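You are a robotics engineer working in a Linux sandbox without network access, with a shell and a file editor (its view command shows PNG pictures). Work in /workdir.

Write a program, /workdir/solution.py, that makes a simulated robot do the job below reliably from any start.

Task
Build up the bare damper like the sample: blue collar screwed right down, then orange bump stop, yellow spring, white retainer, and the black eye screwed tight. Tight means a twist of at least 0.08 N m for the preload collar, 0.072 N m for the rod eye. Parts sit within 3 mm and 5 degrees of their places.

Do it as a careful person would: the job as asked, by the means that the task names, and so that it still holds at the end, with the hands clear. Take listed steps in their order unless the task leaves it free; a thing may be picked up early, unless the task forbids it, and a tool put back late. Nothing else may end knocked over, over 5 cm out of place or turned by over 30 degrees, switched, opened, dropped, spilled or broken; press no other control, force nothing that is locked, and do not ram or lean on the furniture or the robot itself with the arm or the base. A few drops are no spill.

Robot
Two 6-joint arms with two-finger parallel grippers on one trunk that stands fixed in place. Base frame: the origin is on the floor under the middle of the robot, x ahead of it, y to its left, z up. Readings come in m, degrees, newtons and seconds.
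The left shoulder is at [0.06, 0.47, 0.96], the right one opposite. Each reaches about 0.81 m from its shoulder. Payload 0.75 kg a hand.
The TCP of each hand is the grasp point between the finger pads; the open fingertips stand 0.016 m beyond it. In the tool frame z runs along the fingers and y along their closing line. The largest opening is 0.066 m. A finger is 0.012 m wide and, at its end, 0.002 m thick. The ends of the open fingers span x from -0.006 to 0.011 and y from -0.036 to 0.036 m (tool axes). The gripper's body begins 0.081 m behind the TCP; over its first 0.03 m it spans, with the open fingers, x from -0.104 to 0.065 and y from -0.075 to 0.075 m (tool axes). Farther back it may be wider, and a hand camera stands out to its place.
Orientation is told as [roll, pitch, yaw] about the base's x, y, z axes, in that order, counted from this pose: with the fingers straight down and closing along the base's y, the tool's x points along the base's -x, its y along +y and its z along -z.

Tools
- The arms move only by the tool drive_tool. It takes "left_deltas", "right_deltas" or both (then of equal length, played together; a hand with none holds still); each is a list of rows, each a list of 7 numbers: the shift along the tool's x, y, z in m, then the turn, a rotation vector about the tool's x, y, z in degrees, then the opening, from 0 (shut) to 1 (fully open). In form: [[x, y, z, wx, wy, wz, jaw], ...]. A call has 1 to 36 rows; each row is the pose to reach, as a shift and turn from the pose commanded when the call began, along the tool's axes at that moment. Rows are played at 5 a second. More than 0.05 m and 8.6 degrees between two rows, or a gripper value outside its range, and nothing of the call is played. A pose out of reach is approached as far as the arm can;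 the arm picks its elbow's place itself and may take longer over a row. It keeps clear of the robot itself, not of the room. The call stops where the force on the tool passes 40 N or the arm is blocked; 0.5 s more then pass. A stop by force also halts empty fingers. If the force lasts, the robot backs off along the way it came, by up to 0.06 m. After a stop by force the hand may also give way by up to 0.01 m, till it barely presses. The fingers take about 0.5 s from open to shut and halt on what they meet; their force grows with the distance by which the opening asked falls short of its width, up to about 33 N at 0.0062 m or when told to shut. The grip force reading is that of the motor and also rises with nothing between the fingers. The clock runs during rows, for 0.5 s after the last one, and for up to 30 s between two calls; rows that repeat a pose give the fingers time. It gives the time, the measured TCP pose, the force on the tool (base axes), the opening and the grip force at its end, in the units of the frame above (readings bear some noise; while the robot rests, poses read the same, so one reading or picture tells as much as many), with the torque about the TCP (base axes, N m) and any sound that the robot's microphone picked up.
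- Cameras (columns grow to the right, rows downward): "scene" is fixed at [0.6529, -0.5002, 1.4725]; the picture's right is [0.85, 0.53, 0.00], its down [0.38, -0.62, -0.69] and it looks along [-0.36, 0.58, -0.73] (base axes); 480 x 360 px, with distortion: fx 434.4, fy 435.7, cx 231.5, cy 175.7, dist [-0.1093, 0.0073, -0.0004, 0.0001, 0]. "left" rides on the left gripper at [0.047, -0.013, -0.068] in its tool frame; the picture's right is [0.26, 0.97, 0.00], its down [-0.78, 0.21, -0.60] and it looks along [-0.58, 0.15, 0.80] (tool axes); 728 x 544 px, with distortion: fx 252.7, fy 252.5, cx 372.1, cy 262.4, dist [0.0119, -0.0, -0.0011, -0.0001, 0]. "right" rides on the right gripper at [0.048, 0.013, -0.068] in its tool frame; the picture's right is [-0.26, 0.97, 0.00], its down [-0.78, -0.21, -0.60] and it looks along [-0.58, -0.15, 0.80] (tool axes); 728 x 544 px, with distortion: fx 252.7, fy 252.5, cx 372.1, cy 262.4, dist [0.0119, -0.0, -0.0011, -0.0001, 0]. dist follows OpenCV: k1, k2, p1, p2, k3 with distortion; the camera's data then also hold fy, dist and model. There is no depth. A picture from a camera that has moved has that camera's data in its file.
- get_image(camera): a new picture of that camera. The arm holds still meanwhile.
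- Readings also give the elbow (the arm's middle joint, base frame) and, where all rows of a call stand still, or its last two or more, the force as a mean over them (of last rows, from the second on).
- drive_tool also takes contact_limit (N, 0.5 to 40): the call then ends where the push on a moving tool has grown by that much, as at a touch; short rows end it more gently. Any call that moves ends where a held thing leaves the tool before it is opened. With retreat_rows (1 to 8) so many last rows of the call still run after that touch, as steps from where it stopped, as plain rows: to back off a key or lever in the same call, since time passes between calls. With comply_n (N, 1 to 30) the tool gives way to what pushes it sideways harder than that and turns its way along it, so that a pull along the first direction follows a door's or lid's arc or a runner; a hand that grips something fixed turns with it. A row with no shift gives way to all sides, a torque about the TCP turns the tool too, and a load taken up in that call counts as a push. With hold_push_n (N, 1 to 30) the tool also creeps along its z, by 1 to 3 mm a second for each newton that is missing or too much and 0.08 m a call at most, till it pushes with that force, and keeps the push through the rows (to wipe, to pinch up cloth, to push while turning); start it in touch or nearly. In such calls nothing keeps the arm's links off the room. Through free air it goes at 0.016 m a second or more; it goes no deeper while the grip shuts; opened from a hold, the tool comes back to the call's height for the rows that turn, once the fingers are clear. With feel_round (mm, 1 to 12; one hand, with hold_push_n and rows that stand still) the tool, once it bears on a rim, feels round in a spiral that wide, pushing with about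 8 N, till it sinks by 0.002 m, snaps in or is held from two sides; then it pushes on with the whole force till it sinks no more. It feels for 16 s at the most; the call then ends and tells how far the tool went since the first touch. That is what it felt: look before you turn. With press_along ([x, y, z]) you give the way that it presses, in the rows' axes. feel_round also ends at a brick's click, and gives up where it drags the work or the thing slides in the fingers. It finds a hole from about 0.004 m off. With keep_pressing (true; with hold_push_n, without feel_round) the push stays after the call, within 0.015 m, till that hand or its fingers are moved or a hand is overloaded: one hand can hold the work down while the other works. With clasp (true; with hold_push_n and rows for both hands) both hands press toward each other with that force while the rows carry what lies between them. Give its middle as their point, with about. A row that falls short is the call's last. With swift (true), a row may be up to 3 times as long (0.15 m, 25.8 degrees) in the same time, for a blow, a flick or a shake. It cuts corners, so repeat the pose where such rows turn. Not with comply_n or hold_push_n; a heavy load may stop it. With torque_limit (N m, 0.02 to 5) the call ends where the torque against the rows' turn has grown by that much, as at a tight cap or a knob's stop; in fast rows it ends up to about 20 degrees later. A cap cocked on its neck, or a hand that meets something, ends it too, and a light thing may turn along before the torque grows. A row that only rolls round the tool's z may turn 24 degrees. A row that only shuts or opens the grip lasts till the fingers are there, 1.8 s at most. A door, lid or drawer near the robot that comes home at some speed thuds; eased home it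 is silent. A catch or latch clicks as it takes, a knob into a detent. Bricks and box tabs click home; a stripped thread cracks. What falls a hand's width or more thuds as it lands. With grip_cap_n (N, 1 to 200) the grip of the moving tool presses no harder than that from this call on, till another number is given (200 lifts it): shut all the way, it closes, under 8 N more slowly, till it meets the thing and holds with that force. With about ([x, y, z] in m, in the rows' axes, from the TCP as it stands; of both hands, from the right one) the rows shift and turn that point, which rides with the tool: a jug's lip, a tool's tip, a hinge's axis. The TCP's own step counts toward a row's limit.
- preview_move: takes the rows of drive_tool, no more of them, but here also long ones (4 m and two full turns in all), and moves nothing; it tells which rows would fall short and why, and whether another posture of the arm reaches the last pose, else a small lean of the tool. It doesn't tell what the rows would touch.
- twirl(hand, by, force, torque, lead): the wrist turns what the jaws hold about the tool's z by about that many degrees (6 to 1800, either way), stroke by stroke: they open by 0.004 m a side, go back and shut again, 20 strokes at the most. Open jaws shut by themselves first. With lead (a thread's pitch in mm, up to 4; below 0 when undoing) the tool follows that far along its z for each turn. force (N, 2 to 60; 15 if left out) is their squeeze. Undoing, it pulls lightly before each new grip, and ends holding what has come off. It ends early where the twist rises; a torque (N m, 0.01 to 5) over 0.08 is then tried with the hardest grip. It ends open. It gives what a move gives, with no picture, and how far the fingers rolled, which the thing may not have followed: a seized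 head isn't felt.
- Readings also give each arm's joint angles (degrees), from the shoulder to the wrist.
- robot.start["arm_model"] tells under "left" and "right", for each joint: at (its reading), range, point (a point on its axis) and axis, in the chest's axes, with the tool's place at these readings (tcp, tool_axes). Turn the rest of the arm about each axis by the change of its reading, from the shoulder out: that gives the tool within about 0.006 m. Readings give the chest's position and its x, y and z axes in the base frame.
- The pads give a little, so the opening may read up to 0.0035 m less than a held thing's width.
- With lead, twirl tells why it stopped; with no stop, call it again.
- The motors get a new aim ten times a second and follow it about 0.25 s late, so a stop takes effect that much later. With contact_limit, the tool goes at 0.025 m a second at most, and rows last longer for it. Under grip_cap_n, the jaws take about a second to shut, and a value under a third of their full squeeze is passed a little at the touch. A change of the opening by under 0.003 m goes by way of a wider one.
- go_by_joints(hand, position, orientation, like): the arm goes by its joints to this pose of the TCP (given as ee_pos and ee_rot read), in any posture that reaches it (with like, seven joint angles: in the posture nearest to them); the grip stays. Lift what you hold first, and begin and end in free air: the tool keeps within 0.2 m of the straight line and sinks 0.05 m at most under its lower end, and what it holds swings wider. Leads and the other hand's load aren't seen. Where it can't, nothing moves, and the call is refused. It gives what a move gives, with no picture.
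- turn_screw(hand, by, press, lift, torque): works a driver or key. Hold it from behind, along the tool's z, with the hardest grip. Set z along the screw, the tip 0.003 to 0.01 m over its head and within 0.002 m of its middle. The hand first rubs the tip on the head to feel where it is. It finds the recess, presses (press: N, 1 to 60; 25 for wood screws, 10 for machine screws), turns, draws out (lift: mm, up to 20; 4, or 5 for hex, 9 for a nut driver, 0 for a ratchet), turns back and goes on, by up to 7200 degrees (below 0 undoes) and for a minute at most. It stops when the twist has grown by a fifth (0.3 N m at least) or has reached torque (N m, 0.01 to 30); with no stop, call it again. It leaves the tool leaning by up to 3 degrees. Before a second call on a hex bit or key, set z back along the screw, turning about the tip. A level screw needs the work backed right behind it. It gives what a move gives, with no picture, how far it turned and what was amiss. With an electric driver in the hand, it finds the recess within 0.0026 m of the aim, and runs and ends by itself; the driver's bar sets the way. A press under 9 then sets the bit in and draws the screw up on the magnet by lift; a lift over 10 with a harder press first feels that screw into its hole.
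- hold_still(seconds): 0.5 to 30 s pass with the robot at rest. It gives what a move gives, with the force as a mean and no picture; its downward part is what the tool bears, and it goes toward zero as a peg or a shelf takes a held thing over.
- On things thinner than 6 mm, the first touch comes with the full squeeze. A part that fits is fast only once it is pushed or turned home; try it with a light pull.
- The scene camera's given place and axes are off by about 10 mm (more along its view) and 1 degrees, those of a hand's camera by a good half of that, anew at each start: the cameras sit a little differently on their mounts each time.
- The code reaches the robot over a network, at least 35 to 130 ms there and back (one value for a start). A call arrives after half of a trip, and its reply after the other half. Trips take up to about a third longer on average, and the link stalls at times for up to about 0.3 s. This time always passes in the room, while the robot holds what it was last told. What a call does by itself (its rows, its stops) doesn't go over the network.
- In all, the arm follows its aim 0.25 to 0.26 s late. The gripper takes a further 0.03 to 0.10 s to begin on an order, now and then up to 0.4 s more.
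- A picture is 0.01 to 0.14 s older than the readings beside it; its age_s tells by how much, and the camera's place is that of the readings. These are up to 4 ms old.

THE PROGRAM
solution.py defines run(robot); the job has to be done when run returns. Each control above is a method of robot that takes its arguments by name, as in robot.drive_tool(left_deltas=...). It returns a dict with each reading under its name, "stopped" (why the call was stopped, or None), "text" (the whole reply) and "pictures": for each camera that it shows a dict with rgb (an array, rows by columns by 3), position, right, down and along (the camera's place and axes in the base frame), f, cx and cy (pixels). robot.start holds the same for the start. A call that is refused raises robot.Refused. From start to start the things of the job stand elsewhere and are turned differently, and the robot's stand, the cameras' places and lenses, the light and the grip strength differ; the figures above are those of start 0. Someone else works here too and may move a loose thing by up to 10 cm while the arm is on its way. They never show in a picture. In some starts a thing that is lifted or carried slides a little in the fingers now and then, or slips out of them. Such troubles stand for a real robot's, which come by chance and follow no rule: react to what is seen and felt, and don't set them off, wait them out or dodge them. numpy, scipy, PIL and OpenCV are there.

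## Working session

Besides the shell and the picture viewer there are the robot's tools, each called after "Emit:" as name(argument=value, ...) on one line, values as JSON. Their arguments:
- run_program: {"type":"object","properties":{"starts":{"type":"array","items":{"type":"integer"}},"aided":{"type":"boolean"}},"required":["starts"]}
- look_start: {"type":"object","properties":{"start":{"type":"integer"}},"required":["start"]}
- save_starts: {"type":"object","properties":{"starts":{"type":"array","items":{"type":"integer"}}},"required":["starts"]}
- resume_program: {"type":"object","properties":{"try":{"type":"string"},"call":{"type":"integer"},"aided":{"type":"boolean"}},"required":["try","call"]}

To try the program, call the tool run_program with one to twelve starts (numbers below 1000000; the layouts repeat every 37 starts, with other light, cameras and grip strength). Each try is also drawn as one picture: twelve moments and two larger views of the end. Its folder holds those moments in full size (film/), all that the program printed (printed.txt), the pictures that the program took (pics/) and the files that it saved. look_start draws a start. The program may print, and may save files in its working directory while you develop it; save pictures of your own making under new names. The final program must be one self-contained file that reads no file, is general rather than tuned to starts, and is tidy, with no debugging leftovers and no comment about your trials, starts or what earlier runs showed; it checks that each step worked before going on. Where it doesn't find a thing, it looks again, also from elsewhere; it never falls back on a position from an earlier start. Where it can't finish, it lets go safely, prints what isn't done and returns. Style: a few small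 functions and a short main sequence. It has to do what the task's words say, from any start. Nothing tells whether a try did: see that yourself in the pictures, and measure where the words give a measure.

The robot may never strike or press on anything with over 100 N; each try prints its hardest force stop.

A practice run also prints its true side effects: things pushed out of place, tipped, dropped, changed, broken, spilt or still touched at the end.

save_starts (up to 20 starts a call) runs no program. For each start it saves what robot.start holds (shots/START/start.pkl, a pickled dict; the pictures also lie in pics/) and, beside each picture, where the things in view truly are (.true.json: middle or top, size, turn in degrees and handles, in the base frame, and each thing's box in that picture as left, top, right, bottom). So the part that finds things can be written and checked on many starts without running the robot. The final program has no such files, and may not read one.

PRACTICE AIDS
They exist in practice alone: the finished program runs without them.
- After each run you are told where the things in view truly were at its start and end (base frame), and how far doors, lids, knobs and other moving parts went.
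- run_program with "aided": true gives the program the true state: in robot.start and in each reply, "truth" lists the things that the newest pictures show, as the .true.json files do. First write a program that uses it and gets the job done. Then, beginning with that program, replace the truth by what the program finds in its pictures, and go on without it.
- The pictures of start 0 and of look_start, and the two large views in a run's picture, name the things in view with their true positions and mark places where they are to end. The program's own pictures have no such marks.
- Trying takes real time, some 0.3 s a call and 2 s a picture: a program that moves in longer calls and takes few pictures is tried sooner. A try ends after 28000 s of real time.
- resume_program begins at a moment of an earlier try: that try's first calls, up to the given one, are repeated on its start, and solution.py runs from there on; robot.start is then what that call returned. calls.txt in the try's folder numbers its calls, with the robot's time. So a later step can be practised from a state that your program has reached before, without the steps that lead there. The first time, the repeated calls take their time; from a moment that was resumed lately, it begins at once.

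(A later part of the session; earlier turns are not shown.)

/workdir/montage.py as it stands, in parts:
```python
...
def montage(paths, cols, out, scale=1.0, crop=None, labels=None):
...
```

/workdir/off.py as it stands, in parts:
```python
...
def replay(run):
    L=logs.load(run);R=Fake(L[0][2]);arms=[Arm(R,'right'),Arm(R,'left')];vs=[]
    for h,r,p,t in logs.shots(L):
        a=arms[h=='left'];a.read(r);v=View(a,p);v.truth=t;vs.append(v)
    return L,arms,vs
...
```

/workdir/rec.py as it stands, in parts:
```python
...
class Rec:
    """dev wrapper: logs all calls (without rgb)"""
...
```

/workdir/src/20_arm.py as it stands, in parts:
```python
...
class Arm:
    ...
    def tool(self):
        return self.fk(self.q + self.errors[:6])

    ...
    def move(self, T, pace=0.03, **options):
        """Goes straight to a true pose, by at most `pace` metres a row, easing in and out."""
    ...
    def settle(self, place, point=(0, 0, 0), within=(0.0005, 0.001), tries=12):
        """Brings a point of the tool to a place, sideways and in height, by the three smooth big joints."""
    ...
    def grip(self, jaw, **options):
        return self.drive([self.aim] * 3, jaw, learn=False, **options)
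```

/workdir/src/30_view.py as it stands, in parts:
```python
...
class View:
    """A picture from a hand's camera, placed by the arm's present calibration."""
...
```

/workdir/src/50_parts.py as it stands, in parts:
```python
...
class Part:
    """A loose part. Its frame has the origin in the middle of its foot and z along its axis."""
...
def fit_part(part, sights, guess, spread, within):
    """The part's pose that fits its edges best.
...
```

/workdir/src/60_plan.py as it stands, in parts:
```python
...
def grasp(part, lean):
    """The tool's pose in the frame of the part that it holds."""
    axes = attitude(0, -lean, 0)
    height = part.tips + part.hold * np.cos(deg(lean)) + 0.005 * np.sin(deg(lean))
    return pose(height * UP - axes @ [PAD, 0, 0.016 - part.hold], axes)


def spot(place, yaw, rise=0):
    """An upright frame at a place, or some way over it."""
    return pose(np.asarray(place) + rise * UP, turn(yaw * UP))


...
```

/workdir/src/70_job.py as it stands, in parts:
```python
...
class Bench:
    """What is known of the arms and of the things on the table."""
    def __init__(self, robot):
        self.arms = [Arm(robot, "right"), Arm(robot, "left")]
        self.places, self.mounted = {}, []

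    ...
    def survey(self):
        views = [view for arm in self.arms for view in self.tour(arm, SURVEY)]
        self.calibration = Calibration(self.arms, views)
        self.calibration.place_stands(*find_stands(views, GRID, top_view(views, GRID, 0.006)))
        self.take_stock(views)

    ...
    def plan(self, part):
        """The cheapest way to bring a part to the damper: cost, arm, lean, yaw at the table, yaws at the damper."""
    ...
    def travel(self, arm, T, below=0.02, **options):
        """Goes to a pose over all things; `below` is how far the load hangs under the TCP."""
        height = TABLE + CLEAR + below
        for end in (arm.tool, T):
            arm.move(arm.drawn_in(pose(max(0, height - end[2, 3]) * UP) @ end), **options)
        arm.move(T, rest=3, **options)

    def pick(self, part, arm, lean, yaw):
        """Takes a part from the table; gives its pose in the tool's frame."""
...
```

```bash
cd /workdir; cat lib.py off.py logs.py rec.py montage.py dev.py solution.py
```

```text
import glob
for _f in sorted(glob.glob('/workdir/src/*.py')): exec(compile(open(_f).read(),_f,'exec'))
np.set_printoptions(precision=3,suppress=True,linewidth=200)
from lib import *
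import logs,time,pickle,sys
from montage import montage
class Fake:
    def __init__(s,start): s.start=start
def replay(run):
    L=logs.load(run);R=Fake(L[0][2]);arms=[Arm(R,'right'),Arm(R,'left')];vs=[]
    for h,r,p,t in logs.shots(L):
        a=arms[h=='left'];a.read(r);v=View(a,p);v.truth=t;vs.append(v)
    return L,arms,vs
def u8(im): return (np.clip(im*215,0,255)).astype(np.uint8)
def show(view,pts,sc=5,box=None,pad=12,cols=((255,0,0),(0,255,0),(0,255,255))):
    if box is None:
        al=np.vstack(pts);lo=al.min(0)-pad;hi=al.max(0)+pad;box=(max(0,int(lo[0])),max(0,int(lo[1])),min(728,int(hi[0])),min(544,int(hi[1])))
    im=cv2.resize(view.rgb[box[1]:box[3],box[0]:box[2]].astype(np.uint8),None,fx=sc,fy=sc,interpolation=cv2.INTER_CUBIC)
    for P,c in zip(pts,cols):
        for u in P: cv2.circle(im,tuple(((u+.5-box[:2])*sc-.5).round().astype(int).tolist()),1,c,-1)
    return im
def pe(e): return f'{np.degrees(e[:6]).round(2)} {(e[6:9]*1000).round(1)} {np.degrees(e[9:]).round(2)}'
import pickle,glob,numpy as np
from PIL import Image
np.set_printoptions(precision=3,suppress=True,linewidth=200)
def load(run):
    """list of (name,kw,reply) with rgb restored"""
    L=pickle.load(open(f'/workdir/runs/{run}/log.pkl','rb'))
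    files=[f for f in sorted(glob.glob(f'/workdir/runs/{run}/pics/*.png'),key=lambda f:int(f.split('/')[-1].split('_')[0])) if not f.split('/')[-1].startswith('000')]
    G=[e for e in L if e[0]=='get_image'];files=files[len(files)-len(G):]
    for e,f in zip(G,files):
        c=e[1]['camera'];assert c in f
        e[2]['pictures'][c]['rgb']=np.array(Image.open(f).convert('RGB'));e[2]['file']=f
    return L
def shots(L):
    last=L[0][2];out=[]
    for n,kw,r in L:
        if n=='get_image': out.append((kw['camera'],last,r['pictures'][kw['camera']],r.get('truth')))
        elif n!='note' and 'time' in r: last=r
    return out
SURVEY=[f'008_start{i}' for i in [0,1,2,3,5,7,9,17,20,28]]
import pickle, os
class Rec:
    """dev wrapper: logs all calls (without rgb)"""
    def __init__(s,robot):
        s.r=robot;s.start=robot.start;s.Refused=robot.Refused;s.log=[('start',{},s.strip(robot.start))];s.truth=robot.start.get('truth')
    def strip(s,r):
        r=dict(r)
        if r.get('pictures'): r['pictures']={c:{k:v for k,v in p.items() if k!='rgb'} for c,p in r['pictures'].items()}
        return r
    def __getattr__(s,n):
        f=getattr(s.r,n)
        def g(**kw):
            try: r=f(**kw)
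            except s.Refused as e:
                s.log.append((n,kw,{'refused':str(e)}));raise
            if r.get('truth') is not None: s.truth=r['truth']
            s.log.append((n,kw,s.strip(r)));return r
        return g
    def note(s,*a): s.log.append(('note',{},a))
    def save(s): pickle.dump(s.log,open('log.pkl','wb'))
import sys, numpy as np
from PIL import Image, ImageDraw
def montage(paths, cols, out, scale=1.0, crop=None, labels=None):
    ims=[]
    for i,p in enumerate(paths):
        im=Image.open(p).convert('RGB') if isinstance(p,str) else Image.fromarray(p).convert('RGB')
        if crop: im=im.crop(crop)
        if scale!=1: im=im.resize((int(im.width*scale),int(im.height*scale)),Image.LANCZOS)
        ImageDraw.Draw(im).text((3,3),labels[i] if labels else (p[-40:] if isinstance(p,str) else str(i)),fill=(255,0,0))
        ims.append(im)
    w=max(i.width for i in ims);h=max(i.height for i in ims)
    rows=(len(ims)+cols-1)//cols
    M=Image.new('RGB',(w*cols,h*rows))
    for i,im in enumerate(ims): M.paste(im,((i%cols)*w,(i//cols)*h))
    M.save(out)
import json, pickle, numpy as np, cv2
from PIL import Image
from scipy.spatial.transform import Rotation as Rot
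np.set_printoptions(precision=4,suppress=True,linewidth=200)
def load(path):
    d=json.load(open(path.replace('.png','.json')))
    d={k:(np.array(v) if isinstance(v,list) else v) for k,v in d.items()}
    d['rgb']=np.array(Image.open(path).convert('RGB'));return d
def K(p): return np.array([[p['f'],0,p['cx']],[0,p['fy'],p['cy']],[0,0,1.]])
def Rc(p):
    R=np.column_stack([p['right'],p['down'],p['along']]);u,_,v=np.linalg.svd(R);return u@v
def proj(p,X,R=None,t=None):
    R=Rc(p) if R is None else R; t=p['position'] if t is None else t
    Xc=(np.atleast_2d(X)-t)@R
    return cv2.projectPoints(Xc,np.zeros(3),np.zeros(3),K(p),np.array(p['dist'],float))[0][:,0]
def ray(p,uv,R=None):
    R=Rc(p) if R is None else R
    n=cv2.undistortPoints(np.array(uv,float).reshape(-1,1,2),K(p),np.array(p['dist'],float))[:,0]
    return np.c_[n,np.ones(len(n))]@R.T
def onplane(p,uv,z):
    d=ray(p,uv);return p['position']+d*((z-p['position'][2])/d[:,2])[:,None]
def truth(i):
    d={}
    for c in ['scene','left','right']:
        for t in json.load(open(f'/workdir/shots/{i}/pics/000_{c}.true.json'))['things']:
            d.setdefault(t['name'],[])
            if not any(t['centre']==u['centre'] for u in d[t['name']]): d[t['name']].append(t)
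    return d
import sys, pickle
sys.path.insert(0,'/workdir')
from kin import *
from rec import Rec
S=[((0.30,0.20,1.02),(0,-15,-20)),((0.28,0.10,1.00),(0,-20,5)),((0.36,0.06,0.97),(0,-10,45)),((0.34,0.00,0.98),(0,-5,-55)),((0.42,0.10,0.97),(15,10,-45)),((0.45,0.12,0.98),(0,-15,-100)),((0.50,0.20,0.98),(0,-20,-140)),((0.32,0.22,0.96),(0,-35,-55))]
def run(robot):
    robot=Rec(robot)
    L=Arm(robot,'left');A=Arm(robot,'right')
    L.move(pose([0.25,0.40,1.05],rot([0,0,0])))
    for arm,sg in [(A,-1),(L,1)]:
        for p,r in S:
            T=pose(np.multiply(p,[1,sg,1]),rot(np.multiply(r,[sg,1,sg])))
            r=arm.move(T,hold=3)
            if r['stopped']: print(r['text'])
            robot.note('cmd',arm.h,T)
            arm.pic()
        arm.move(pose([0.25,0.40*sg,1.05],rot([0,0,0])))
    robot.save()
```

View /workdir/start0/pics/000_scene.png

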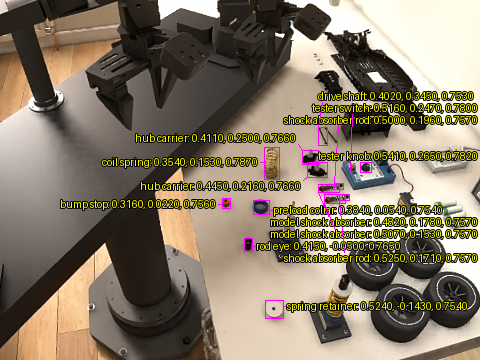

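```bash
cd /workdir; ls runs | tail -30; ls runs/008_start0; cat runs/008_start0/printed.txt | tail -30; cat shots/0/pics/000_scene.true.json
```

```text
002_start1
004_start0
005_start0
006_start0
006_start37
007_start0
008_start0
008_start1
008_start17
008_start2
008_start20
008_start28
008_start3
008_start5
008_start7
008_start9
calls.txt
film
film.png
log.pkl
pics
printed.txt
solution.py
{"time_s": 0.0, "things": [{"name": "bump stop", "centre": [0.316, 0.022, 0.756], "size": [0.016, 0.016, 0.012], "yaw": -69.0, "tilt": 0, "foot_top_z": [0.75, 0.762], "box": [222, 198, 230, 208]}, {"name": "coil spring", "centre": [0.354, 0.153, 0.787], "size": [0.029, 0.029, 0.074], "yaw": -109.0, "tilt": 0, "foot_top_z": [0.75, 0.824], "box": [264, 147, 279, 179]}, {"name": "spring retainer", "centre": [0.524, -0.143, 0.754], "size": [0.031, 0.031, 0.009], "yaw": -100.0, "tilt": 0, "foot_top_z": [0.75, 0.759], "box": [265, 300, 283, 318]}, {"name": "preload collar", "centre": [0.384, 0.054, 0.754], "size": [0.033, 0.033, 0.009], "yaw": -77.0, "tilt": 0, "foot_top_z": [0.75, 0.759], "box": [253, 200, 269, 214]}, {"name": "rod eye", "centre": [0.415, -0.05, 0.765], "size": [0.014, 0.014, 0.03], "yaw": 19.0, "tilt": 0, "foot_top_z": [0.75, 0.78], "box": [244, 238, 252, 251]}, {"name": "wheel nut", "centre": [0.442, 0.216, 0.78], "size": [0.008, 0.009, 0.005], "yaw": -75.0, "tilt": 0, "foot_top_z": [0.777, 0.782]}, {"name": "wheel nut", "centre": [0.41, 0.247, 0.78], "size": [0.008, 0.009, 0.005], "yaw": -25.0, "tilt": 0, "foot_top_z": [0.777, 0.782]}, {"name": "hub carrier", "centre": [0.445, 0.216, 0.766], "size": [0.02, 0.046, 0.033], "yaw": -75.0, "tilt": 0, "foot_top_z": [0.75, 0.783], "box": [307, 162, 327, 177]}, {"name": "hub carrier", "centre": [0.411, 0.25, 0.766], "size": [0.02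, 0.046, 0.033], "yaw": -25.0, "tilt": 0, "foot_top_z": [0.75, 0.783], "box": [302, 150, 318, 164]}, {"name": "model shock absorber", "centre": [0.482, 0.178, 0.757], "size": [0.014, 0.035, 0.014], "yaw": -45.0, "tilt": 0, "foot_top_z": [0.75, 0.764], "box": [318, 184, 339, 192]}, {"name": "model shock absorber", "centre": [0.507, 0.153, 0.757], "size": [0.014, 0.035, 0.014], "yaw": -45.0, "tilt": 0, "foot_top_z": [0.75, 0.764], "box": [324, 194, 345, 203]}, {"name": "shock absorber rod", "centre": [0.5, 0.196, 0.757], "handles": [[0.511, 0.207, 0.757]], "moves": "slides", "axis": [-0.71, -0.71, 0.0], "now": -0.0, "shut_open": [0.0, 0.011], "box": [334, 183, 343, 189]}, {"name": "tester switch", "centre": [0.516, 0.247, 0.78], "handles": [[0.516, 0.247, 0.782]], "moves": "slides", "axis": [0.71, -0.71, 0.0], "now": 0.0, "shut_open": [0.0, 0.01], "box": [350, 165, 355, 171]}, {"name": "shock absorber rod", "centre": [0.525, 0.171, 0.757], "handles": [[0.536, 0.182, 0.757]], "moves": "slides", "axis": [-0.71, -0.71, 0.0], "now": -0.0, "shut_open": [0.0, 0.011], "box": [339, 194, 349, 200]}, {"name": "tester knob", "centre": [0.541, 0.265, 0.782], "moves": "turns", "axis": [0.0, 0.0, -1.0], "pivot": [0.541, 0.265, 0.776], "now": 45.0, "shut_open": [0.0, 135.0], "box": [360, 162, 371, 172]}, {"name": "drive shaft", "centre": [0.402, 0.345, 0.753], "size": [0.064, 0.01, 0.006], "yaw": -49.0, "tilt": 0, "foot_top_z": [0.75, 0.756], "box": [318, 127, 327, 145]}]}
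```

```bash
cd /workdir; head -8 runs/008_start0/calls.txt; tail -3 runs/008_start0/calls.txt; python -c "
import logs
L=logs.pickle.load(open('runs/008_start0/log.pkl','rb'))
print(len([e for e in L if e[0] not in('note','start')]))
print(L[2][2]['text'])
"
cat > harness.py <<'E'
"""dev harness: checkpoints for resume_program"""
import pickle,glob,os,sys,traceback,time
import lib
from lib import *
from rec import Rec
def getpart(n): return [p for p in PARTS if p.name==n][0]
Part.__reduce__=lambda s:(getpart,(s.name,))
class P(pickle.Pickler):
    def persistent_id(s,o): return 'robot' if isinstance(o,Rec) else None
def calls(robot): return robot.base+len([e for e in robot.log if e[0] not in('note','start') and 'refused' not in e[2]])
def save(robot,name,state):
    n=calls(robot)
    with open(f'ck_{name}.pkl','wb') as f: P(f).dump((n,state))
    print(f'== checkpoint {name} call {n}')
def load(robot,run,name):
    class U(pickle.Unpickler):
        def persistent_load(s,i): return robot
    n,state=U(open(f'/workdir/runs/{run}/ck_{name}.pkl','rb')).load()
    if robot is not None: robot.base=n
    return state
def wrap(f):
    def run(robot):
        robot=Rec(robot);robot.base=0
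        try: f(robot)
        except Exception: traceback.print_exc(file=sys.stdout)
        robot.save()
    return run
def tr(robot,name):
    for t in robot.truth or []:
        if t['name']==name: return t
TN={'blue collar':'preload collar','orange bump stop':'bump stop','yellow spring':'coil spring','white retainer':'spring retainer','black rod eye':'rod eye'}
def tell(robot,part,label=''):
    t=tr(robot,TN[part.name])
    print('  TRUTH',label,part.name,t and {k:t[k] for k in('centre','yaw','tilt','foot_top_z')})
E
cat > solution.py <<'E'
import sys
sys.path.insert(0,'/workdir')
from harness import *
@wrap
def run(robot):
    b=Bench(robot)
    b.survey()
    print(b.calibration.stands,{p.name:v for p,v in b.places.items()})
    save(robot,'survey',b)
    cost,arm,lean,yaw,yaws=b.plan(COLLAR)
    print(cost,arm.name,lean,np.degrees(yaw),np.degrees(yaws))
    held=b.pick(COLLAR,arm,lean,yaw)
    v=View(arm);tell(robot,COLLAR)
    print('held',gap(held,inv(grasp(COLLAR,lean)))*1000, (arm.tool@held)[:3,3])
    save(robot,'picked',(b,arm,lean,yaws,held))
E
```

```text
1 2.6 s drive_tool
2 4.6 s drive_tool
3 4.7 s get_image
4 6.7 s drive_tool
5 6.8 s get_image
6 9.2 s drive_tool
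7 9.3 s get_image
8 13.2 s drive_tool
33 49.5 s drive_tool
34 49.6 s get_image
35 52.0 s drive_tool
35
time: 4.6
left_ee_pos: [0.2496, 0.3974, 1.0504]
left_ee_rot: [-0.6, 0.2, 0.2]
left_ft_force: [6.7, -2.5, 3.4]
left_mean force: [6.22, -3.48, 3.76]
left_moment: [0.03, -0.09, 0.04]
left_grip_width: 0.0659
left_gripper_force: 0.1
left_joint angles: [20.3, -29.7, 0.0, 119.7, 0.6, 90.1, 20.5]
left_elbow: [-0.0312, 0.5037, 1.2499]
right_ee_pos: [0.2992, -0.1974, 1.0174]
right_ee_rot: [-0.2, -14.5, 19.8]
right_ft_force: [5.1, 8.2, 1.7]
right_mean force: [4.47, 7.44, 2.32]
right_moment: [-0.15, 0.19, -0.06]
right_grip_width: 0.0659
right_gripper_force: 0.1
right_joint angles: [53.1, -6.5, 0.0, 106.9, -8.7, 67.8, 35.8]
right_elbow: [0.0749, -0.4495, 1.2669]
right joints allow a turn about the tool's z of: [140.0, -210.0]
chest position: [-0.0002, 0.0003, 0.9599]
chest axes: [[1.0, 0.0, 0.0], [0.0, 1.0, 0.0], [0.0, 0.0, 1.0]]
```

Emit:
run_program(starts=[0], aided=true)

```text
start 0: the program ran to its end; ended at 65 s after 34 calls; force stops 0; side effects: none; picture: runs/009_start0/film.png
truly, at the start (base frame, m): bump stop middle [0.316, 0.022, 0.756], turned -69.0 degrees; coil spring middle [0.354, 0.153, 0.787], turned -109.0 degrees; spring retainer middle [0.524, -0.143, 0.754], turned -100.0 degrees; preload collar middle [0.384, 0.054, 0.754], turned -77.0 degrees; rod eye middle [0.415, -0.05, 0.765], turned 19.0 degrees; wheel nut middle [0.442, 0.216, 0.78], turned -75.0 degrees; wheel nut middle [0.41, 0.247, 0.78], turned -25.0 degrees; hub carrier middle [0.445, 0.216, 0.766], turned -75.0 degrees; hub carrier middle [0.411, 0.25, 0.766], turned -25.0 degrees; model shock absorber middle [0.482, 0.178, 0.757], turned -45.0 degrees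; model shock absorber middle [0.507, 0.153, 0.757], turned -45.0 degrees; shock absorber rod middle [0.5, 0.196, 0.757], slid to -0.0 (shut 0.0, open 0.011); tester switch middle [0.516, 0.247, 0.78], slid to 0.0 (shut 0.0, open 0.01); shock absorber rod middle [0.525, 0.171, 0.757], slid to -0.0 (shut 0.0, open 0.011); tester knob middle [0.541, 0.265, 0.782], turned to 45.0 degrees (shut 0.0, open 135.0); drive shaft middle [0.402, 0.345, 0.753], turned -49.0 degrees
truly, at the end (base frame, m): bump stop middle [0.316, 0.022, 0.756], turned -69.0 degrees; coil spring middle [0.354, 0.153, 0.787], turned -109.0 degrees; spring retainer middle [0.524, -0.143, 0.754], turned -100.0 degrees; preload collar middle [0.384, 0.054, 0.754], turned -77.0 degrees; rod eye middle [0.415, -0.05, 0.765], turned 19.0 degrees; wheel nut middle [0.41, 0.247, 0.78], turned -25.0 degrees; wheel nut middle [0.442, 0.216, 0.78], turned -75.0 degrees; hub carrier middle [0.411, 0.25, 0.766], turned -25.0 degrees; hub carrier middle [0.445, 0.216, 0.766], turned -75.0 degrees; drive shaft middle [0.402, 0.345, 0.753], turned -49.0 degrees; model shock absorber middle [0.482, 0.178, 0.757], turned -45.0 degrees; tester switch middle [0.516, 0.247, 0.78], slid to 0.0 (shut 0.0, open 0.01); drive shaft middle [0.417, 0.361, 0.753], turned -39.0 degrees; shock absorber rod middle [0.5, 0.196, 0.757], slid to -0.0 (shut 0.0, open 0.011); model shock absorber middle [0.507, 0.153, 0.757], turned -45.0 degrees; tester knob middle [0.541, 0.265, 0.782], turned to 45.0 degrees (shut 0.0, open 135.0)
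truly, parts that move: shock absorber rod slides from 0 (shut) to 11 (open) mm: -0 at the start, -0 to -0 on the way, -0 at the end; tester switch slides from 0 (shut) to 10 (open) mm: 0 at the start, 0 to 0 on the way, 0 at the end; tester knob turns from 0 (shut) to 135 (open) degrees: 45 at the start, 45 to 45 on the way, 45 at the end; servo arm turns from -70 (shut) to 70 (open) degrees: 20 at the start, 20 to 20 on the way, 20 at the end
Traceback (most recent call last):
  File "/workdir/harness.py", line 24, in run
    try: f(robot)
         ~^^^^^^^
  File "solution.py", line 7, in run
    b.survey()
    ~~~~~~~~^^
  File "/workdir/src/70_job.py", line 41, in survey
    self.take_stock(views)
    ~~~~~~~~~~~~~~~^^^^^^^
  File "/workdir/src/70_job.py", line 51, in take_stock
    for x, y, radius, _ in self.posts(clutter=False):
                           ~~~~~~~~~~^^^^^^^^^^^^^^^
  File "/workdir/src/70_job.py", line 68, in posts
    return np.vstack([rows] + [self.clutter] * clutter)
                               ^^^^^^^^^^^^
AttributeError: 'Bench' object has no attribute 'clutter'
```

```bash
cd /workdir; sed -i 's/        self.places, self.mounted = {}, \[\]/        self.places, self.mounted, self.clutter = {}, [], np.zeros((0, 4))/' src/70_job.py
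cat > replay.py <<'E'
"""python replay.py RUN : runs solution.py against the logged replies of a run (offline debugging)"""
import sys,os,importlib,logs
class End(BaseException): pass
class Replay:
    class Refused(Exception): pass
    def __init__(s,run):
        s.L=[e for e in logs.load(run) if e[0]!='note'];s.start=s.L[0][2];s.i=1
    def __getattr__(s,n):
        def f(**kw):
            if s.i>=len(s.L) or s.L[s.i][0]!=n: raise End(f'log ends/differs at {s.i}: {n}')
            s.i+=1;return s.L[s.i-1][2]
        return f
if __name__=='__main__':
    R=Replay(sys.argv[1]);sys.path.insert(0,'/workdir');os.makedirs('/tmp/rp',exist_ok=True);os.chdir('/tmp/rp')
    import solution
    try: solution.run(R)
    except End as e: print(e)
E
time python replay.py 009_start0
```

```text
[[ 0.473 -0.002  0.785]
 [ 0.612 -0.106  0.785]] {'blue collar': array([0.38 , 0.055, 0.75 ]), 'orange bump stop': array([0.312, 0.023, 0.75 ]), 'yellow spring': array([0.351, 0.154, 0.75 ]), 'white retainer': array([ 0.519, -0.141,  0.75 ]), 'black rod eye': array([ 0.411, -0.049,  0.75 ])}
== checkpoint survey call 34
0.8702067342093562 right 25 58.606225463429844 [ -6.509  -1.509   3.491   8.491  13.491  18.491  23.491  28.491  33.491  38.491  43.491  48.491  53.491  58.491  63.491  68.491  73.491  78.491  83.491  88.491  93.491  98.491 103.491]
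log ends/differs at 35: drive_tool
real	0m15.508s
user	0m16.255s
sys	0m1.024s
```

Emit:
run_program(starts=[0], aided=true)

```text
start 0: the program ran to its end; ended at 103 s after 51 calls; force stops 0; side effects: dp collar is still touched; picture: runs/010_start0/film.png
truly, at the start (base frame, m): bump stop middle [0.316, 0.022, 0.756], turned -69.0 degrees; coil spring middle [0.354, 0.153, 0.787], turned -109.0 degrees; spring retainer middle [0.524, -0.143, 0.754], turned -100.0 degrees; preload collar middle [0.384, 0.054, 0.754], turned -77.0 degrees; rod eye middle [0.415, -0.05, 0.765], turned 19.0 degrees; wheel nut middle [0.442, 0.216, 0.78], turned -75.0 degrees; wheel nut middle [0.41, 0.247, 0.78], turned -25.0 degrees; hub carrier middle [0.445, 0.216, 0.766], turned -75.0 degrees; hub carrier middle [0.411, 0.25, 0.766], turned -25.0 degrees; model shock absorber middle [0.482, 0.178, 0.757], turned -45.0 degrees; model shock absorber middle [0.507, 0.153, 0.757], turned -45.0 degrees; shock absorber rod middle [0.5, 0.196, 0.757], slid to -0.0 (shut 0.0, open 0.011); tester switch middle [0.516, 0.247, 0.78], slid to 0.0 (shut 0.0, open 0.01); shock absorber rod middle [0.525, 0.171, 0.757], slid to -0.0 (shut 0.0, open 0.011); tester knob middle [0.541, 0.265, 0.782], turned to 45.0 degrees (shut 0.0, open 135.0); drive shaft middle [0.402, 0.345, 0.753], turned -49.0 degrees
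truly, at the end (base frame, m): bump stop middle [0.316, 0.022, 0.756], turned -69.0 degrees; coil spring middle [0.354, 0.153, 0.787], turned -109.0 degrees; spring retainer middle [0.524, -0.143, 0.754], turned -100.0 degrees; preload collar middle [0.382, 0.052, 0.775], turned -77.0 degrees; rod eye middle [0.415, -0.05, 0.765], turned 19.0 degrees; model shock absorber middle [0.507, 0.153, 0.757], turned -45.0 degrees; model shock absorber middle [0.482, 0.178, 0.757], turned -45.0 degrees; wheel nut middle [0.442, 0.216, 0.78], turned -75.0 degrees; hub carrier middle [0.445, 0.216, 0.766], turned -75.0 degrees; shock absorber rod middle [0.525, 0.171, 0.757], slid to -0.0 (shut 0.0, open 0.011); shock absorber rod middle [0.5, 0.196, 0.757], slid to -0.0 (shut 0.0, open 0.011); wheel nut middle [0.41, 0.247, 0.78], turned -25.0 degrees; hub carrier middle [0.411, 0.25, 0.766], turned -25.0 degrees; tester switch middle [0.516, 0.247, 0.78], slid to 0.0 (shut 0.0, open 0.01); narrow model wheel middle [0.643, 0.028, 0.771], turned 5.0 degrees; tester knob middle [0.541, 0.265, 0.782], turned to 45.0 degrees (shut 0.0, open 135.0)
truly, parts that move: shock absorber rod slides from 0 (shut) to 11 (open) mm: -0 at the start, -0 to -0 on the way, -0 at the end; tester switch slides from 0 (shut) to 10 (open) mm: 0 at the start, 0 to 0 on the way, 0 at the end; tester knob turns from 0 (shut) to 135 (open) degrees: 45 at the start, 45 to 45 on the way, 45 at the end; servo arm turns from -70 (shut) to 70 (open) degrees: 20 at the start, 20 to 20 on the way, 20 at the end
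[[ 0.473 -0.002  0.786]
 [ 0.612 -0.106  0.784]] {'blue collar': array([0.38 , 0.055, 0.75 ]), 'orange bump stop': array([0.312, 0.023, 0.75 ]), 'yellow spring': array([0.351, 0.154, 0.75 ]), 'white retainer': array([ 0.519, -0.142,  0.75 ]), 'black rod eye': array([ 0.411, -0.049,  0.75 ])}
== checkpoint survey call 34
0.8702067342093562 right 25 58.606225463429844 [ -6.516  -1.516   3.484   8.484  13.484  18.484  23.484  28.484  33.484  38.484  43.484  48.484  53.484  58.484  63.484  68.484  73.484  78.484  83.484  88.484  93.484  98.484 103.484]
blue collar place [0.379 0.055 0.751] 0.9991153
blue collar place [0.379 0.055 0.751] 0.99995774
blue collar place [0.38  0.055 0.75 ]
settled True [ 0.053 -0.43  -0.46   1.132  1.277  0.351]
width 0.033 32.5
  TRUTH  blue collar {'centre': [0.382, 0.052, 0.775], 'yaw': -77.0, 'tilt': 1, 'foot_top_z': [0.77, 0.78]}
held [  1.086  -0.184   0.366 427.331   4.093 928.718] [0.378 0.053 0.77 ]
== checkpoint picked call 51
```

```bash
cd /workdir; ls runs/010_start0/pics | tail -6; python -c "
from montage import montage
import glob
f=sorted(glob.glob('runs/010_start0/pics/*.png'))[-5:]
montage(f,3,'view/m.png',scale=0.8)
"; tail -18 runs/010_start0/calls.txt
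```

```text
058_right.json
058_right.png
062_right.json
062_right.png
064_right.json
064_right.png
34 64.4 s get_image
35 81.0 s drive_tool
36 81.8 s drive_tool
37 87.3 s drive_tool
38 89.5 s drive_tool
39 89.6 s get_image
40 91.1 s drive_tool
41 93.6 s drive_tool
42 93.7 s get_image
43 95.0 s drive_tool
44 96.6 s drive_tool
45 97.8 s drive_tool
46 97.9 s get_image
47 99.2 s drive_tool
48 100.6 s drive_tool
49 100.7 s get_image
50 103.0 s drive_tool
51 103.1 s get_image
```

View /workdir/view/m.png

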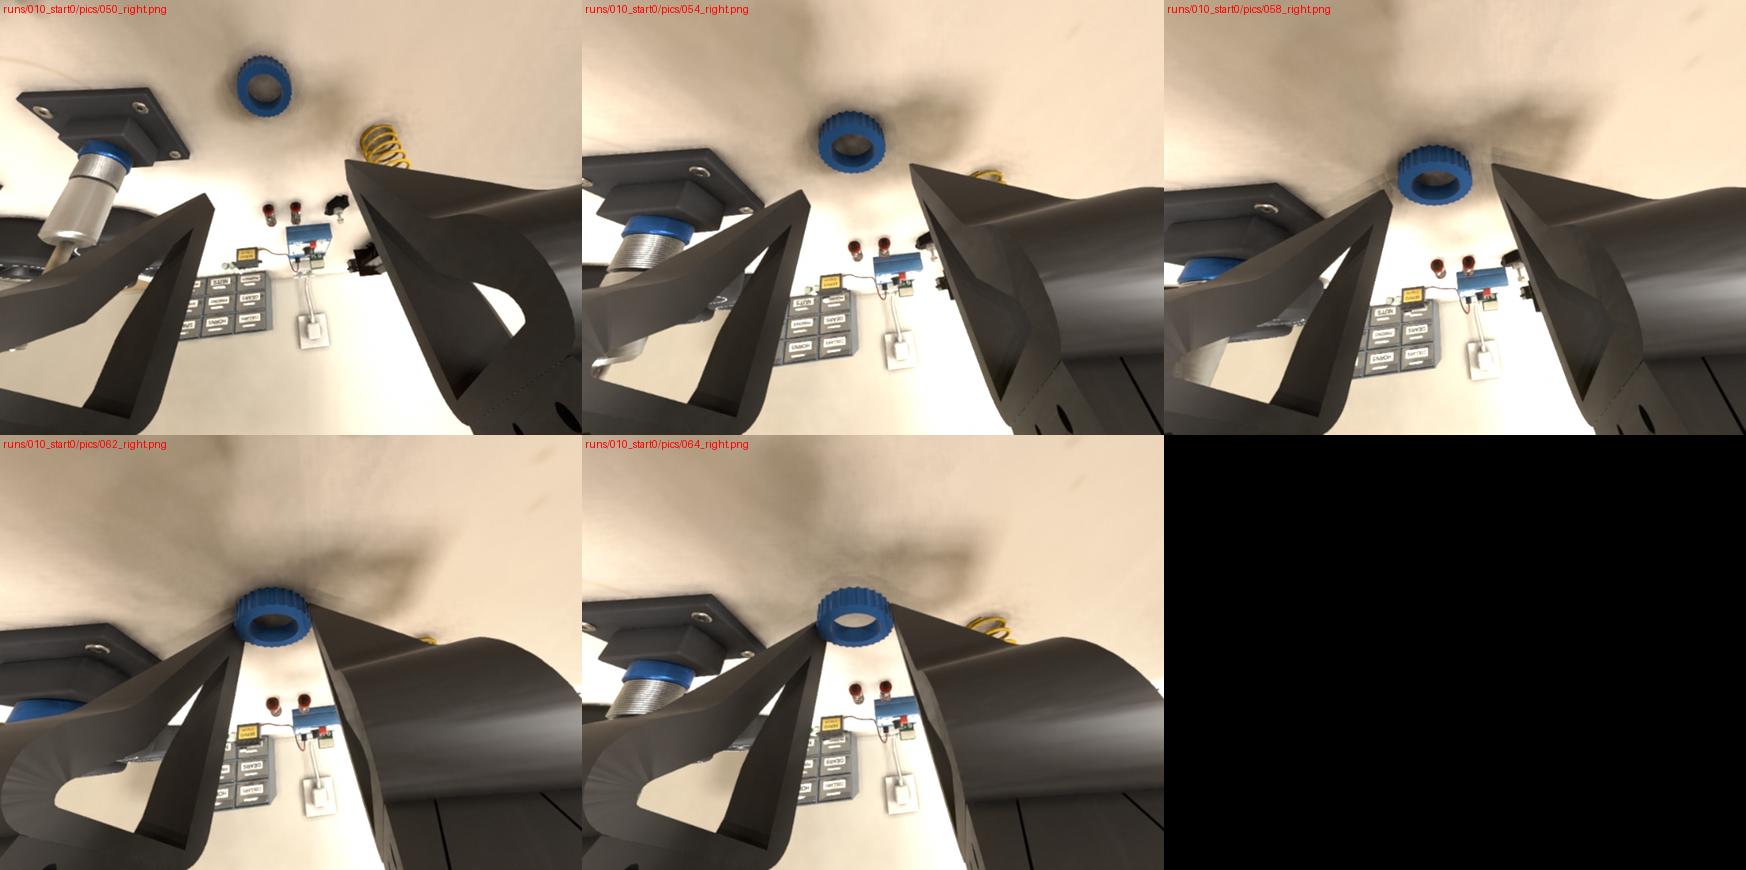

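```bash
cd /workdir; cat > t_log.py <<'E'
import sys,logs,numpy as np
L=logs.pickle.load(open(f'runs/{sys.argv[1]}/log.pkl','rb'))
a=int(sys.argv[2]) if len(sys.argv)>2 else 0
b=int(sys.argv[3]) if len(sys.argv)>3 else 10**9
n=0
for name,kw,r in L[1:]:
    if name=='note': continue
    n+=1
    if n<a or n>b or name=='get_image': continue
    if 'refused' in r: print(n,name,r);continue
    h='left' if 'left_deltas' in kw or kw.get('hand')=='left' else 'right'
    rows=kw.get(h+'_deltas',[[0]*7])
    print(n,h[0],len(rows),np.round(np.array(rows[-1])*[1000,1000,1000,1,1,1,66],1),'|',r['time'],np.round(r[h+'_ee_pos'],4),r[h+'_joint angles'],'F',r[h+'_ft_force'],'M',r[h+'_moment'],r[h+'_grip_width'],r[h+'_gripper_force'],r['stopped'] or '',{k:v for k,v in kw.items() if 'deltas' not in k} or '')
E
python t_log.py 010_start0 35
```

```text
35 l 15 [  85.8   27.9 -170.8  -13.8   31.2  -57.3   66. ] | 81.0 [0.245 0.374 1.049] [23.4, -29.1, 0.0, 119.6, 4.3, 88.8, 25.5] F [1.0, -0.6, -6.0] M [-0.06, -0.23, 0.01] 0.0659 0.0  
36 r 1 [-0. -0.  0. -0. -0.  0. 66.] | 81.8 [ 0.25  -0.384  1.054] [25.0, -29.2, 0.0, 118.7, -0.7, 89.7, 25.9] F [2.2, 0.2, -0.2] M [-0.03, -0.04, 0.01] 0.0659 0.1  
37 r 24 [-115.9  442.3  120.8  -14.5  -20.4  -59.9   66. ] | 87.3 [0.378 0.052 0.931] [58.2, 38.9, 0.0, 59.0, 1.6, 58.7, -2.0] F [-8.9, -14.0, -2.8] M [0.18, -0.16, -0.01] 0.0659 0.0  
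38 r 8 [37.  -7.7 81.4  0.3 -1.2  0.8 66. ] | 89.5 [0.382 0.053 0.848] [58.0, 43.5, 0.0, 67.6, 1.6, 43.7, -2.4] F [2.5, 4.2, 3.8] M [-0.25, 0.08, 0.01] 0.0659 0.1  
40 r 3 [ 0.  0.  0. -0.  0. -0. 51.] | 91.1 [0.382 0.053 0.847] [57.9, 43.5, 0.0, 67.7, 2.0, 43.7, -2.7] F [-0.8, -0.8, 3.1] M [-0.11, 0.03, 0.0] 0.0512 0.1  
41 r 9 [22.9 -2.4 45.6  0.2 -0.1  0.8 51. ] | 93.6 [0.384 0.052 0.797] [57.8, 47.9, 0.0, 69.7, 2.1, 37.0, -2.4] F [0.9, 3.1, 2.8] M [-0.24, 0.11, 0.03] 0.0512 0.0  
43 r 3 [ 0.  0.  0.  0.  0.  0. 51.] | 95.0 [0.384 0.051 0.797] [57.7, 47.9, 0.0, 69.8, 2.2, 36.9, -2.4] F [1.0, 2.3, 3.3] M [-0.17, 0.1, 0.04] 0.0512 0.0  
44 r 5 [ 8.9  1.4 18.7  0.2  0.1 -0.4 51. ] | 96.6 [0.383 0.049 0.774] [57.7, 50.3, 0.0, 70.0, 1.9, 35.0, -2.3] F [-1.8, -3.2, 3.3] M [-0.19, 0.16, -0.02] 0.0512 0.0  
45 r 3 [-7.5  1.3 -2.9 -0.  -1.  -0.1 51. ] | 97.8 [0.384 0.052 0.775] [57.9, 50.3, 0.0, 69.7, 1.7, 34.8, -1.8] F [-7.2, -11.1, 2.3] M [-0.1, 0.04, 0.01] 0.0512 0.1  
47 r 3 [ 2.2  0.3  4.3 -0.   0.3 -0.  51. ] | 99.2 [0.383 0.052 0.771] [57.9, 50.8, 0.0, 69.5, 1.7, 34.5, -2.0] F [-5.6, -10.7, 3.7] M [-0.18, 0.15, -0.04] 0.0512 0.0  
48 r 3 [ 0.  0.  0. -0. -0.  0.  0.] | 100.6 [0.384 0.053 0.772] [58.0, 50.8, 0.0, 69.4, 1.2, 34.5, -1.6] F [-5.3, -11.1, 2.2] M [-0.07, 0.09, 0.02] 0.033 32.5  {'grip_cap_n': 200}
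50 r 8 [-22.    0.3 -39.2   0.   -1.1   0.1   0. ] | 103.0 [0.382 0.051 0.792] [58.0, 48.8, 0.0, 68.7, 1.2, 38.5, -1.5] F [-0.7, -3.3, -4.9] M [0.25, -0.07, -0.01] 0.033 33.3  
```

```bash
cd /workdir; cat > solution.py <<'E'
import sys
sys.path.insert(0,'/workdir')
from harness import *
@wrap
def run(robot):
    b,arm,lean,yaws,held=load(robot,'010_start0','picked')
    part=COLLAR
    v=View(arm)
    held=inv(grasp(part,lean))
    held=fit_part(part,[(v,v.mount)],held,IN_HAND,0.005)
    print('held',gap(held,inv(grasp(part,lean)))*1000)
    yaw=yaws[-1]
    for yaw in (yaws[-1],yaws[len(yaws)//2],yaws[0]):
        T=spot(b.foot,yaw,ROD[2]+0.012)@inv(held)
        if yaw==yaws[-1]: b.travel(arm,T)
        else: arm.move(T,rest=3)
        print(arm.settle(b.foot+(ROD[2]+0.012)*UP,held[:3,3]),gap(arm.tool,T)*1000)
        arm.grip(0)
        v=View(arm);tell(robot,part)
        print(gap(arm.tool,T)*1000,(arm.tool@held)[:3,3]*1000)
    save(robot,'hover',(b,arm,lean,yaws,held))
E
```

```text
(no output)
```

Emit:
resume_program(try="010_start0", call=51, aided=true)

```text
start 0: the program ran to its end; ended at 141 s after 30 calls; force stops 0; side effects: dp collar is still touched; picture: runs/011_start0/film.png
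truly, at the start (base frame, m): bump stop middle [0.316, 0.022, 0.756], turned -69.0 degrees; coil spring middle [0.354, 0.153, 0.787], turned -109.0 degrees; spring retainer middle [0.524, -0.143, 0.754], turned -100.0 degrees; preload collar middle [0.384, 0.054, 0.754], turned -77.0 degrees; rod eye middle [0.415, -0.05, 0.765], turned 19.0 degrees; wheel nut middle [0.442, 0.216, 0.78], turned -75.0 degrees; wheel nut middle [0.41, 0.247, 0.78], turned -25.0 degrees; hub carrier middle [0.445, 0.216, 0.766], turned -75.0 degrees; hub carrier middle [0.411, 0.25, 0.766], turned -25.0 degrees; model shock absorber middle [0.482, 0.178, 0.757], turned -45.0 degrees; model shock absorber middle [0.507, 0.153, 0.757], turned -45.0 degrees; shock absorber rod middle [0.5, 0.196, 0.757], slid to -0.0 (shut 0.0, open 0.011); tester switch middle [0.516, 0.247, 0.78], slid to 0.0 (shut 0.0, open 0.01); shock absorber rod middle [0.525, 0.171, 0.757], slid to -0.0 (shut 0.0, open 0.011); tester knob middle [0.541, 0.265, 0.782], turned to 45.0 degrees (shut 0.0, open 135.0); drive shaft middle [0.402, 0.345, 0.753], turned -49.0 degrees
truly, at the end (base frame, m): bump stop middle [0.316, 0.022, 0.756], turned -69.0 degrees; coil spring middle [0.354, 0.153, 0.787], turned -109.0 degrees; spring retainer middle [0.524, -0.143, 0.754], turned -100.0 degrees; preload collar middle [0.477, -0.003, 0.899], turned -129.0 degrees; rod eye middle [0.415, -0.05, 0.765], turned 19.0 degrees; narrow model wheel middle [0.643, 0.028, 0.771], turned 5.0 degrees; model shock absorber middle [0.507, 0.153, 0.757], turned -45.0 degrees; shock absorber rod middle [0.525, 0.171, 0.757], slid to -0.0 (shut 0.0, open 0.011); model shock absorber middle [0.482, 0.178, 0.757], turned -45.0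 degrees; shock absorber rod middle [0.5, 0.196, 0.757], slid to -0.0 (shut 0.0, open 0.011); wheel nut middle [0.442, 0.216, 0.78], turned -75.0 degrees; hub carrier middle [0.445, 0.216, 0.766], turned -75.0 degrees; wide model wheel middle [0.721, -0.042, 0.776], turned -45.0 degrees; tester switch middle [0.516, 0.247, 0.78], slid to 0.0 (shut 0.0, open 0.01); wheel nut middle [0.41, 0.247, 0.78], turned -25.0 degrees; narrow model wheel middle [0.718, 0.103, 0.771], turned 30.0 degrees
truly, parts that move: shock absorber rod slides from 0 (shut) to 11 (open) mm: -0 at the start, -0 to -0 on the way, -0 at the end; tester switch slides from 0 (shut) to 10 (open) mm: 0 at the start, 0 to 0 on the way, 0 at the end; tester knob turns from 0 (shut) to 135 (open) degrees: 45 at the start, 45 to 45 on the way, 45 at the end
held [ 1.962  0.475  0.821  0.244  3.422 -0.122]
False [ 0.731 -0.816  0.931  4.468 -0.533  1.497]
  TRUTH  blue collar {'centre': [0.478, -0.003, 0.899], 'yaw': -19.0, 'tilt': 0, 'foot_top_z': [0.894, 0.903]}
[ 0.524 -0.823  0.53   4.41  -0.7    2.622] [473.917  -3.229 895.035]
True [ -0.008  -0.208   0.837   7.392 -14.188  11.165]
  TRUTH  blue collar {'centre': [0.477, -0.003, 0.899], 'yaw': -73.0, 'tilt': 1, 'foot_top_z': [0.894, 0.903]}
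[ -0.01   -0.308   0.437   7.153 -13.997  11.07 ] [473.649  -2.649 894.954]
True [ 0.115 -0.281  0.276 -6.645 -2.936 -9.118]
  TRUTH  blue collar {'centre': [0.477, -0.003, 0.899], 'yaw': -129.0, 'tilt': 0, 'foot_top_z': [0.895, 0.904]}
[ 0.108  0.218  0.973 -4.82  -3.923 -8.885] [473.574  -2.392 895.477]
== checkpoint hover call 81
```

```bash
cd /workdir; python t_log.py 011_start0; python -c "
from montage import montage
import glob
f=sorted(glob.glob('runs/011_start0/pics/*.png'))[-4:]
montage(f,2,'view/m.png',scale=1)
"
```

```text
2 r 8 [ -63.9    3.1 -140.5   -0.5   -0.    -1.     0. ] | 104.8 [0.38  0.051 0.945] [58.2, 38.2, 0.0, 57.8, 1.2, 60.1, -1.7] F [-1.2, -1.5, -6.3] M [0.16, -0.14, 0.01] 0.0325 33.1  
3 r 9 [   9.2 -113.5    7.   -18.8   -1.6  -40.8    0. ] | 107.2 [ 0.475 -0.008  0.959] [40.5, 52.8, 0.0, 29.3, 24.3, 84.6, -63.9] F [-17.1, -13.3, -4.4] M [0.04, -0.15, -0.12] 0.0325 32.7  
4 r 5 [16.8 -0.5 39.4 -1.   0.7  0.3  0. ] | 108.8 [ 0.478 -0.005  0.922] [40.6, 53.9, 0.0, 34.1, 24.6, 79.5, -66.0] F [4.6, 3.8, 3.6] M [-0.1, 0.24, 0.09] 0.0325 33.1  
5 r 3 [ 1.   0.5  2.2 -0.2  0.1  0.1  0. ] | 110.1 [ 0.477 -0.005  0.915] [40.6, 54.6, 0.0, 34.1, 24.8, 79.5, -66.3] F [-13.0, -11.4, -1.3] M [0.08, -0.18, -0.12] 0.0325 33.2  
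6 r 3 [ -7.3  -2.5 -18.2   1.5  -0.8  -0.5   0. ] | 111.3 [ 0.477 -0.005  0.913] [40.6, 54.7, 0.0, 34.1, 24.8, 79.6, -66.5] F [17.2, 15.5, 1.1] M [-0.13, 0.19, 0.1] 0.0325 33.0  
7 r 3 [-12.2  -3.3 -21.6   2.1  -1.1  -1.    0. ] | 112.5 [ 0.479 -0.004  0.932] [40.5, 53.4, 0.0, 33.3, 24.7, 79.8, -66.4] F [9.5, 7.6, -1.4] M [-0.1, 0.19, 0.13] 0.0325 32.8  
8 r 3 [14.8  7.  27.7 -2.8  1.5  1.2  0. ] | 113.7 [ 0.478 -0.004  0.932] [40.6, 53.4, 0.0, 33.3, 24.5, 79.9, -66.2] F [-0.6, -0.7, 1.8] M [0.03, 0.06, 0.07] 0.0325 32.7  
9 r 3 [ 8.2  0.2  9.7 -0.9  0.6  0.7  0. ] | 114.9 [ 0.477 -0.004  0.919] [40.6, 54.6, 0.0, 33.2, 24.5, 80.2, -66.1] F [3.0, 3.6, 3.8] M [-0.12, 0.22, 0.07] 0.0325 33.1  
10 r 3 [ 0.6 -0.5  0.4  0.   0.   0.1  0. ] | 116.1 [ 0.477 -0.005  0.918] [40.6, 54.7, 0.0, 33.3, 24.5, 80.2, -66.2] F [0.8, 1.4, 3.3] M [-0.15, 0.21, 0.04] 0.0325 32.9  
11 r 3 [ -7.8  -1.1 -14.2   1.2  -0.7  -0.6   0. ] | 117.3 [ 0.478 -0.006  0.919] [40.5, 54.6, 0.0, 33.2, 24.5, 80.5, -66.2] F [-11.6, -9.7, -4.0] M [0.13, -0.15, -0.1] 0.0325 32.8  
12 r 3 [ 3.9  2.1 14.2 -1.1  0.5  0.2  0. ] | 118.5 [ 0.478 -0.006  0.916] [40.5, 54.7, 0.0, 33.7, 24.6, 79.8, -66.3] F [-5.0, -4.7, 0.7] M [-0.03, -0.1, -0.04] 0.0325 33.5  
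13 r 3 [-10.   -0.3 -15.9   1.3  -0.8  -0.8   0. ] | 119.7 [ 0.476 -0.004  0.919] [40.7, 54.6, 0.0, 33.2, 24.6, 80.4, -66.3] F [-9.6, -7.7, -4.7] M [0.17, -0.16, -0.09] 0.0325 32.6  
14 r 3 [ 9.5 -1.1 11.5 -0.9  0.6  0.8  0. ] | 120.9 [ 0.477 -0.003  0.918] [40.7, 54.7, 0.0, 33.3, 24.6, 79.9, -66.3] F [4.9, 4.3, 3.0] M [-0.22, 0.13, 0.14] 0.0325 32.9  
15 r 3 [ -6.4  -0.9 -14.8   1.1  -0.6  -0.4   0. ] | 122.2 [ 0.478 -0.006  0.916] [40.5, 54.7, 0.0, 33.6, 24.6, 79.9, -66.3] F [14.1, 13.6, 1.4] M [0.0, -0.02, -0.04] 0.0325 33.0  
16 r 3 [-4.   1.6 -1.4  0.1 -0.1 -0.4  0. ] | 123.4 [ 0.478 -0.005  0.92 ] [40.5, 54.6, 0.0, 32.9, 24.6, 80.4, -66.1] F [16.0, 13.6, 1.5] M [-0.11, 0.2, 0.06] 0.0325 32.7  
17 r 3 [-0.  0.  0. -0.  0. -0.  0.] | 124.6 [ 0.478 -0.005  0.92 ] [40.5, 54.6, 0.0, 33.1, 24.6, 80.3, -66.2] F [16.1, 13.0, 1.5] M [-0.13, 0.2, 0.06] 0.0325 33.1  
19 r 14 [ 4.8  4.7  5.1 23.3  1.7 49.7  0. ] | 128.1 [ 0.474 -0.008  0.91 ] [47.6, 40.5, 0.0, 60.8, 2.2, 53.4, -3.4] F [13.1, 12.9, -0.3] M [-0.15, 0.2, 0.01] 0.0325 33.7  
20 r 3 [-10.1  -0.2  -7.3   0.1  -1.6  -0.    0. ] | 129.3 [ 0.476 -0.006  0.917] [47.6, 40.5, 0.0, 59.7, 1.9, 53.8, -3.2] F [2.9, 3.5, -3.5] M [-0.12, 0.18, 0.03] 0.0325 33.2  
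21 r 3 [ 7.6  1.  13.8 -0.1  1.4 -0.1  0. ] | 130.5 [ 0.476 -0.004  0.919] [47.8, 40.4, 0.0, 59.4, 1.7, 53.8, -3.0] F [-8.7, -10.0, -2.8] M [0.19, -0.11, 0.01] 0.0325 32.8  
22 r 3 [ 5.7 -3.   4.6  0.1  0.9  0.3  0. ] | 131.7 [ 0.476 -0.004  0.919] [47.7, 40.5, 0.0, 59.4, 1.9, 53.8, -3.1] F [-1.5, -0.7, 1.1] M [0.09, -0.16, 0.02] 0.0325 33.5  
23 r 3 [ 1.7 -1.   2.3  0.   0.3  0.1  0. ] | 132.9 [ 0.476 -0.005  0.918] [47.6, 40.5, 0.0, 59.6, 2.0, 53.6, -3.1] F [1.4, 1.7, 1.9] M [-0.05, 0.06, -0.01] 0.0325 33.0  
24 r 3 [ 0.  0. -0. -0.  0. -0.  0.] | 134.1 [ 0.476 -0.006  0.917] [47.6, 40.5, 0.0, 59.7, 2.0, 53.6, -3.1] F [0.2, 1.1, 1.8] M [-0.06, 0.04, 0.02] 0.0325 32.9  
26 r 14 [-0.9  3.1 -0.4 23.7  1.5 50.2  0. ] | 137.7 [ 0.475 -0.004  0.917] [54.7, 55.1, 0.0, 31.8, -20.8, 81.3, 61.4] F [5.0, 8.4, 2.5] M [-0.18, 0.13, -0.06] 0.0325 32.6  
27 r 3 [ 4.1 -2.1  5.1  0.7  0.5 -0.4  0. ] | 138.9 [ 0.474 -0.006  0.912] [54.8, 55.1, 0.0, 32.5, -20.8, 81.2, 61.5] F [4.3, 7.1, 3.6] M [-0.2, 0.18, -0.09] 0.0325 32.9  
28 r 3 [-3.4  2.9 -4.4 -0.8 -0.5  0.3  0. ] | 140.1 [ 0.474 -0.005  0.914] [54.8, 55.1, 0.0, 32.2, -20.8, 81.2, 61.5] F [-11.9, -17.4, -3.1] M [0.08, 0.04, 0.03] 0.0325 32.9  
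29 r 3 [ 0.  0.  0. -0. -0. -0.  0.] | 141.3 [ 0.474 -0.004  0.915] [54.8, 55.1, 0.0, 32.0, -20.8, 81.2, 61.5] F [-11.6, -18.2, -3.0] M [0.16, 0.0, 0.06] 0.0325 33.4  
```

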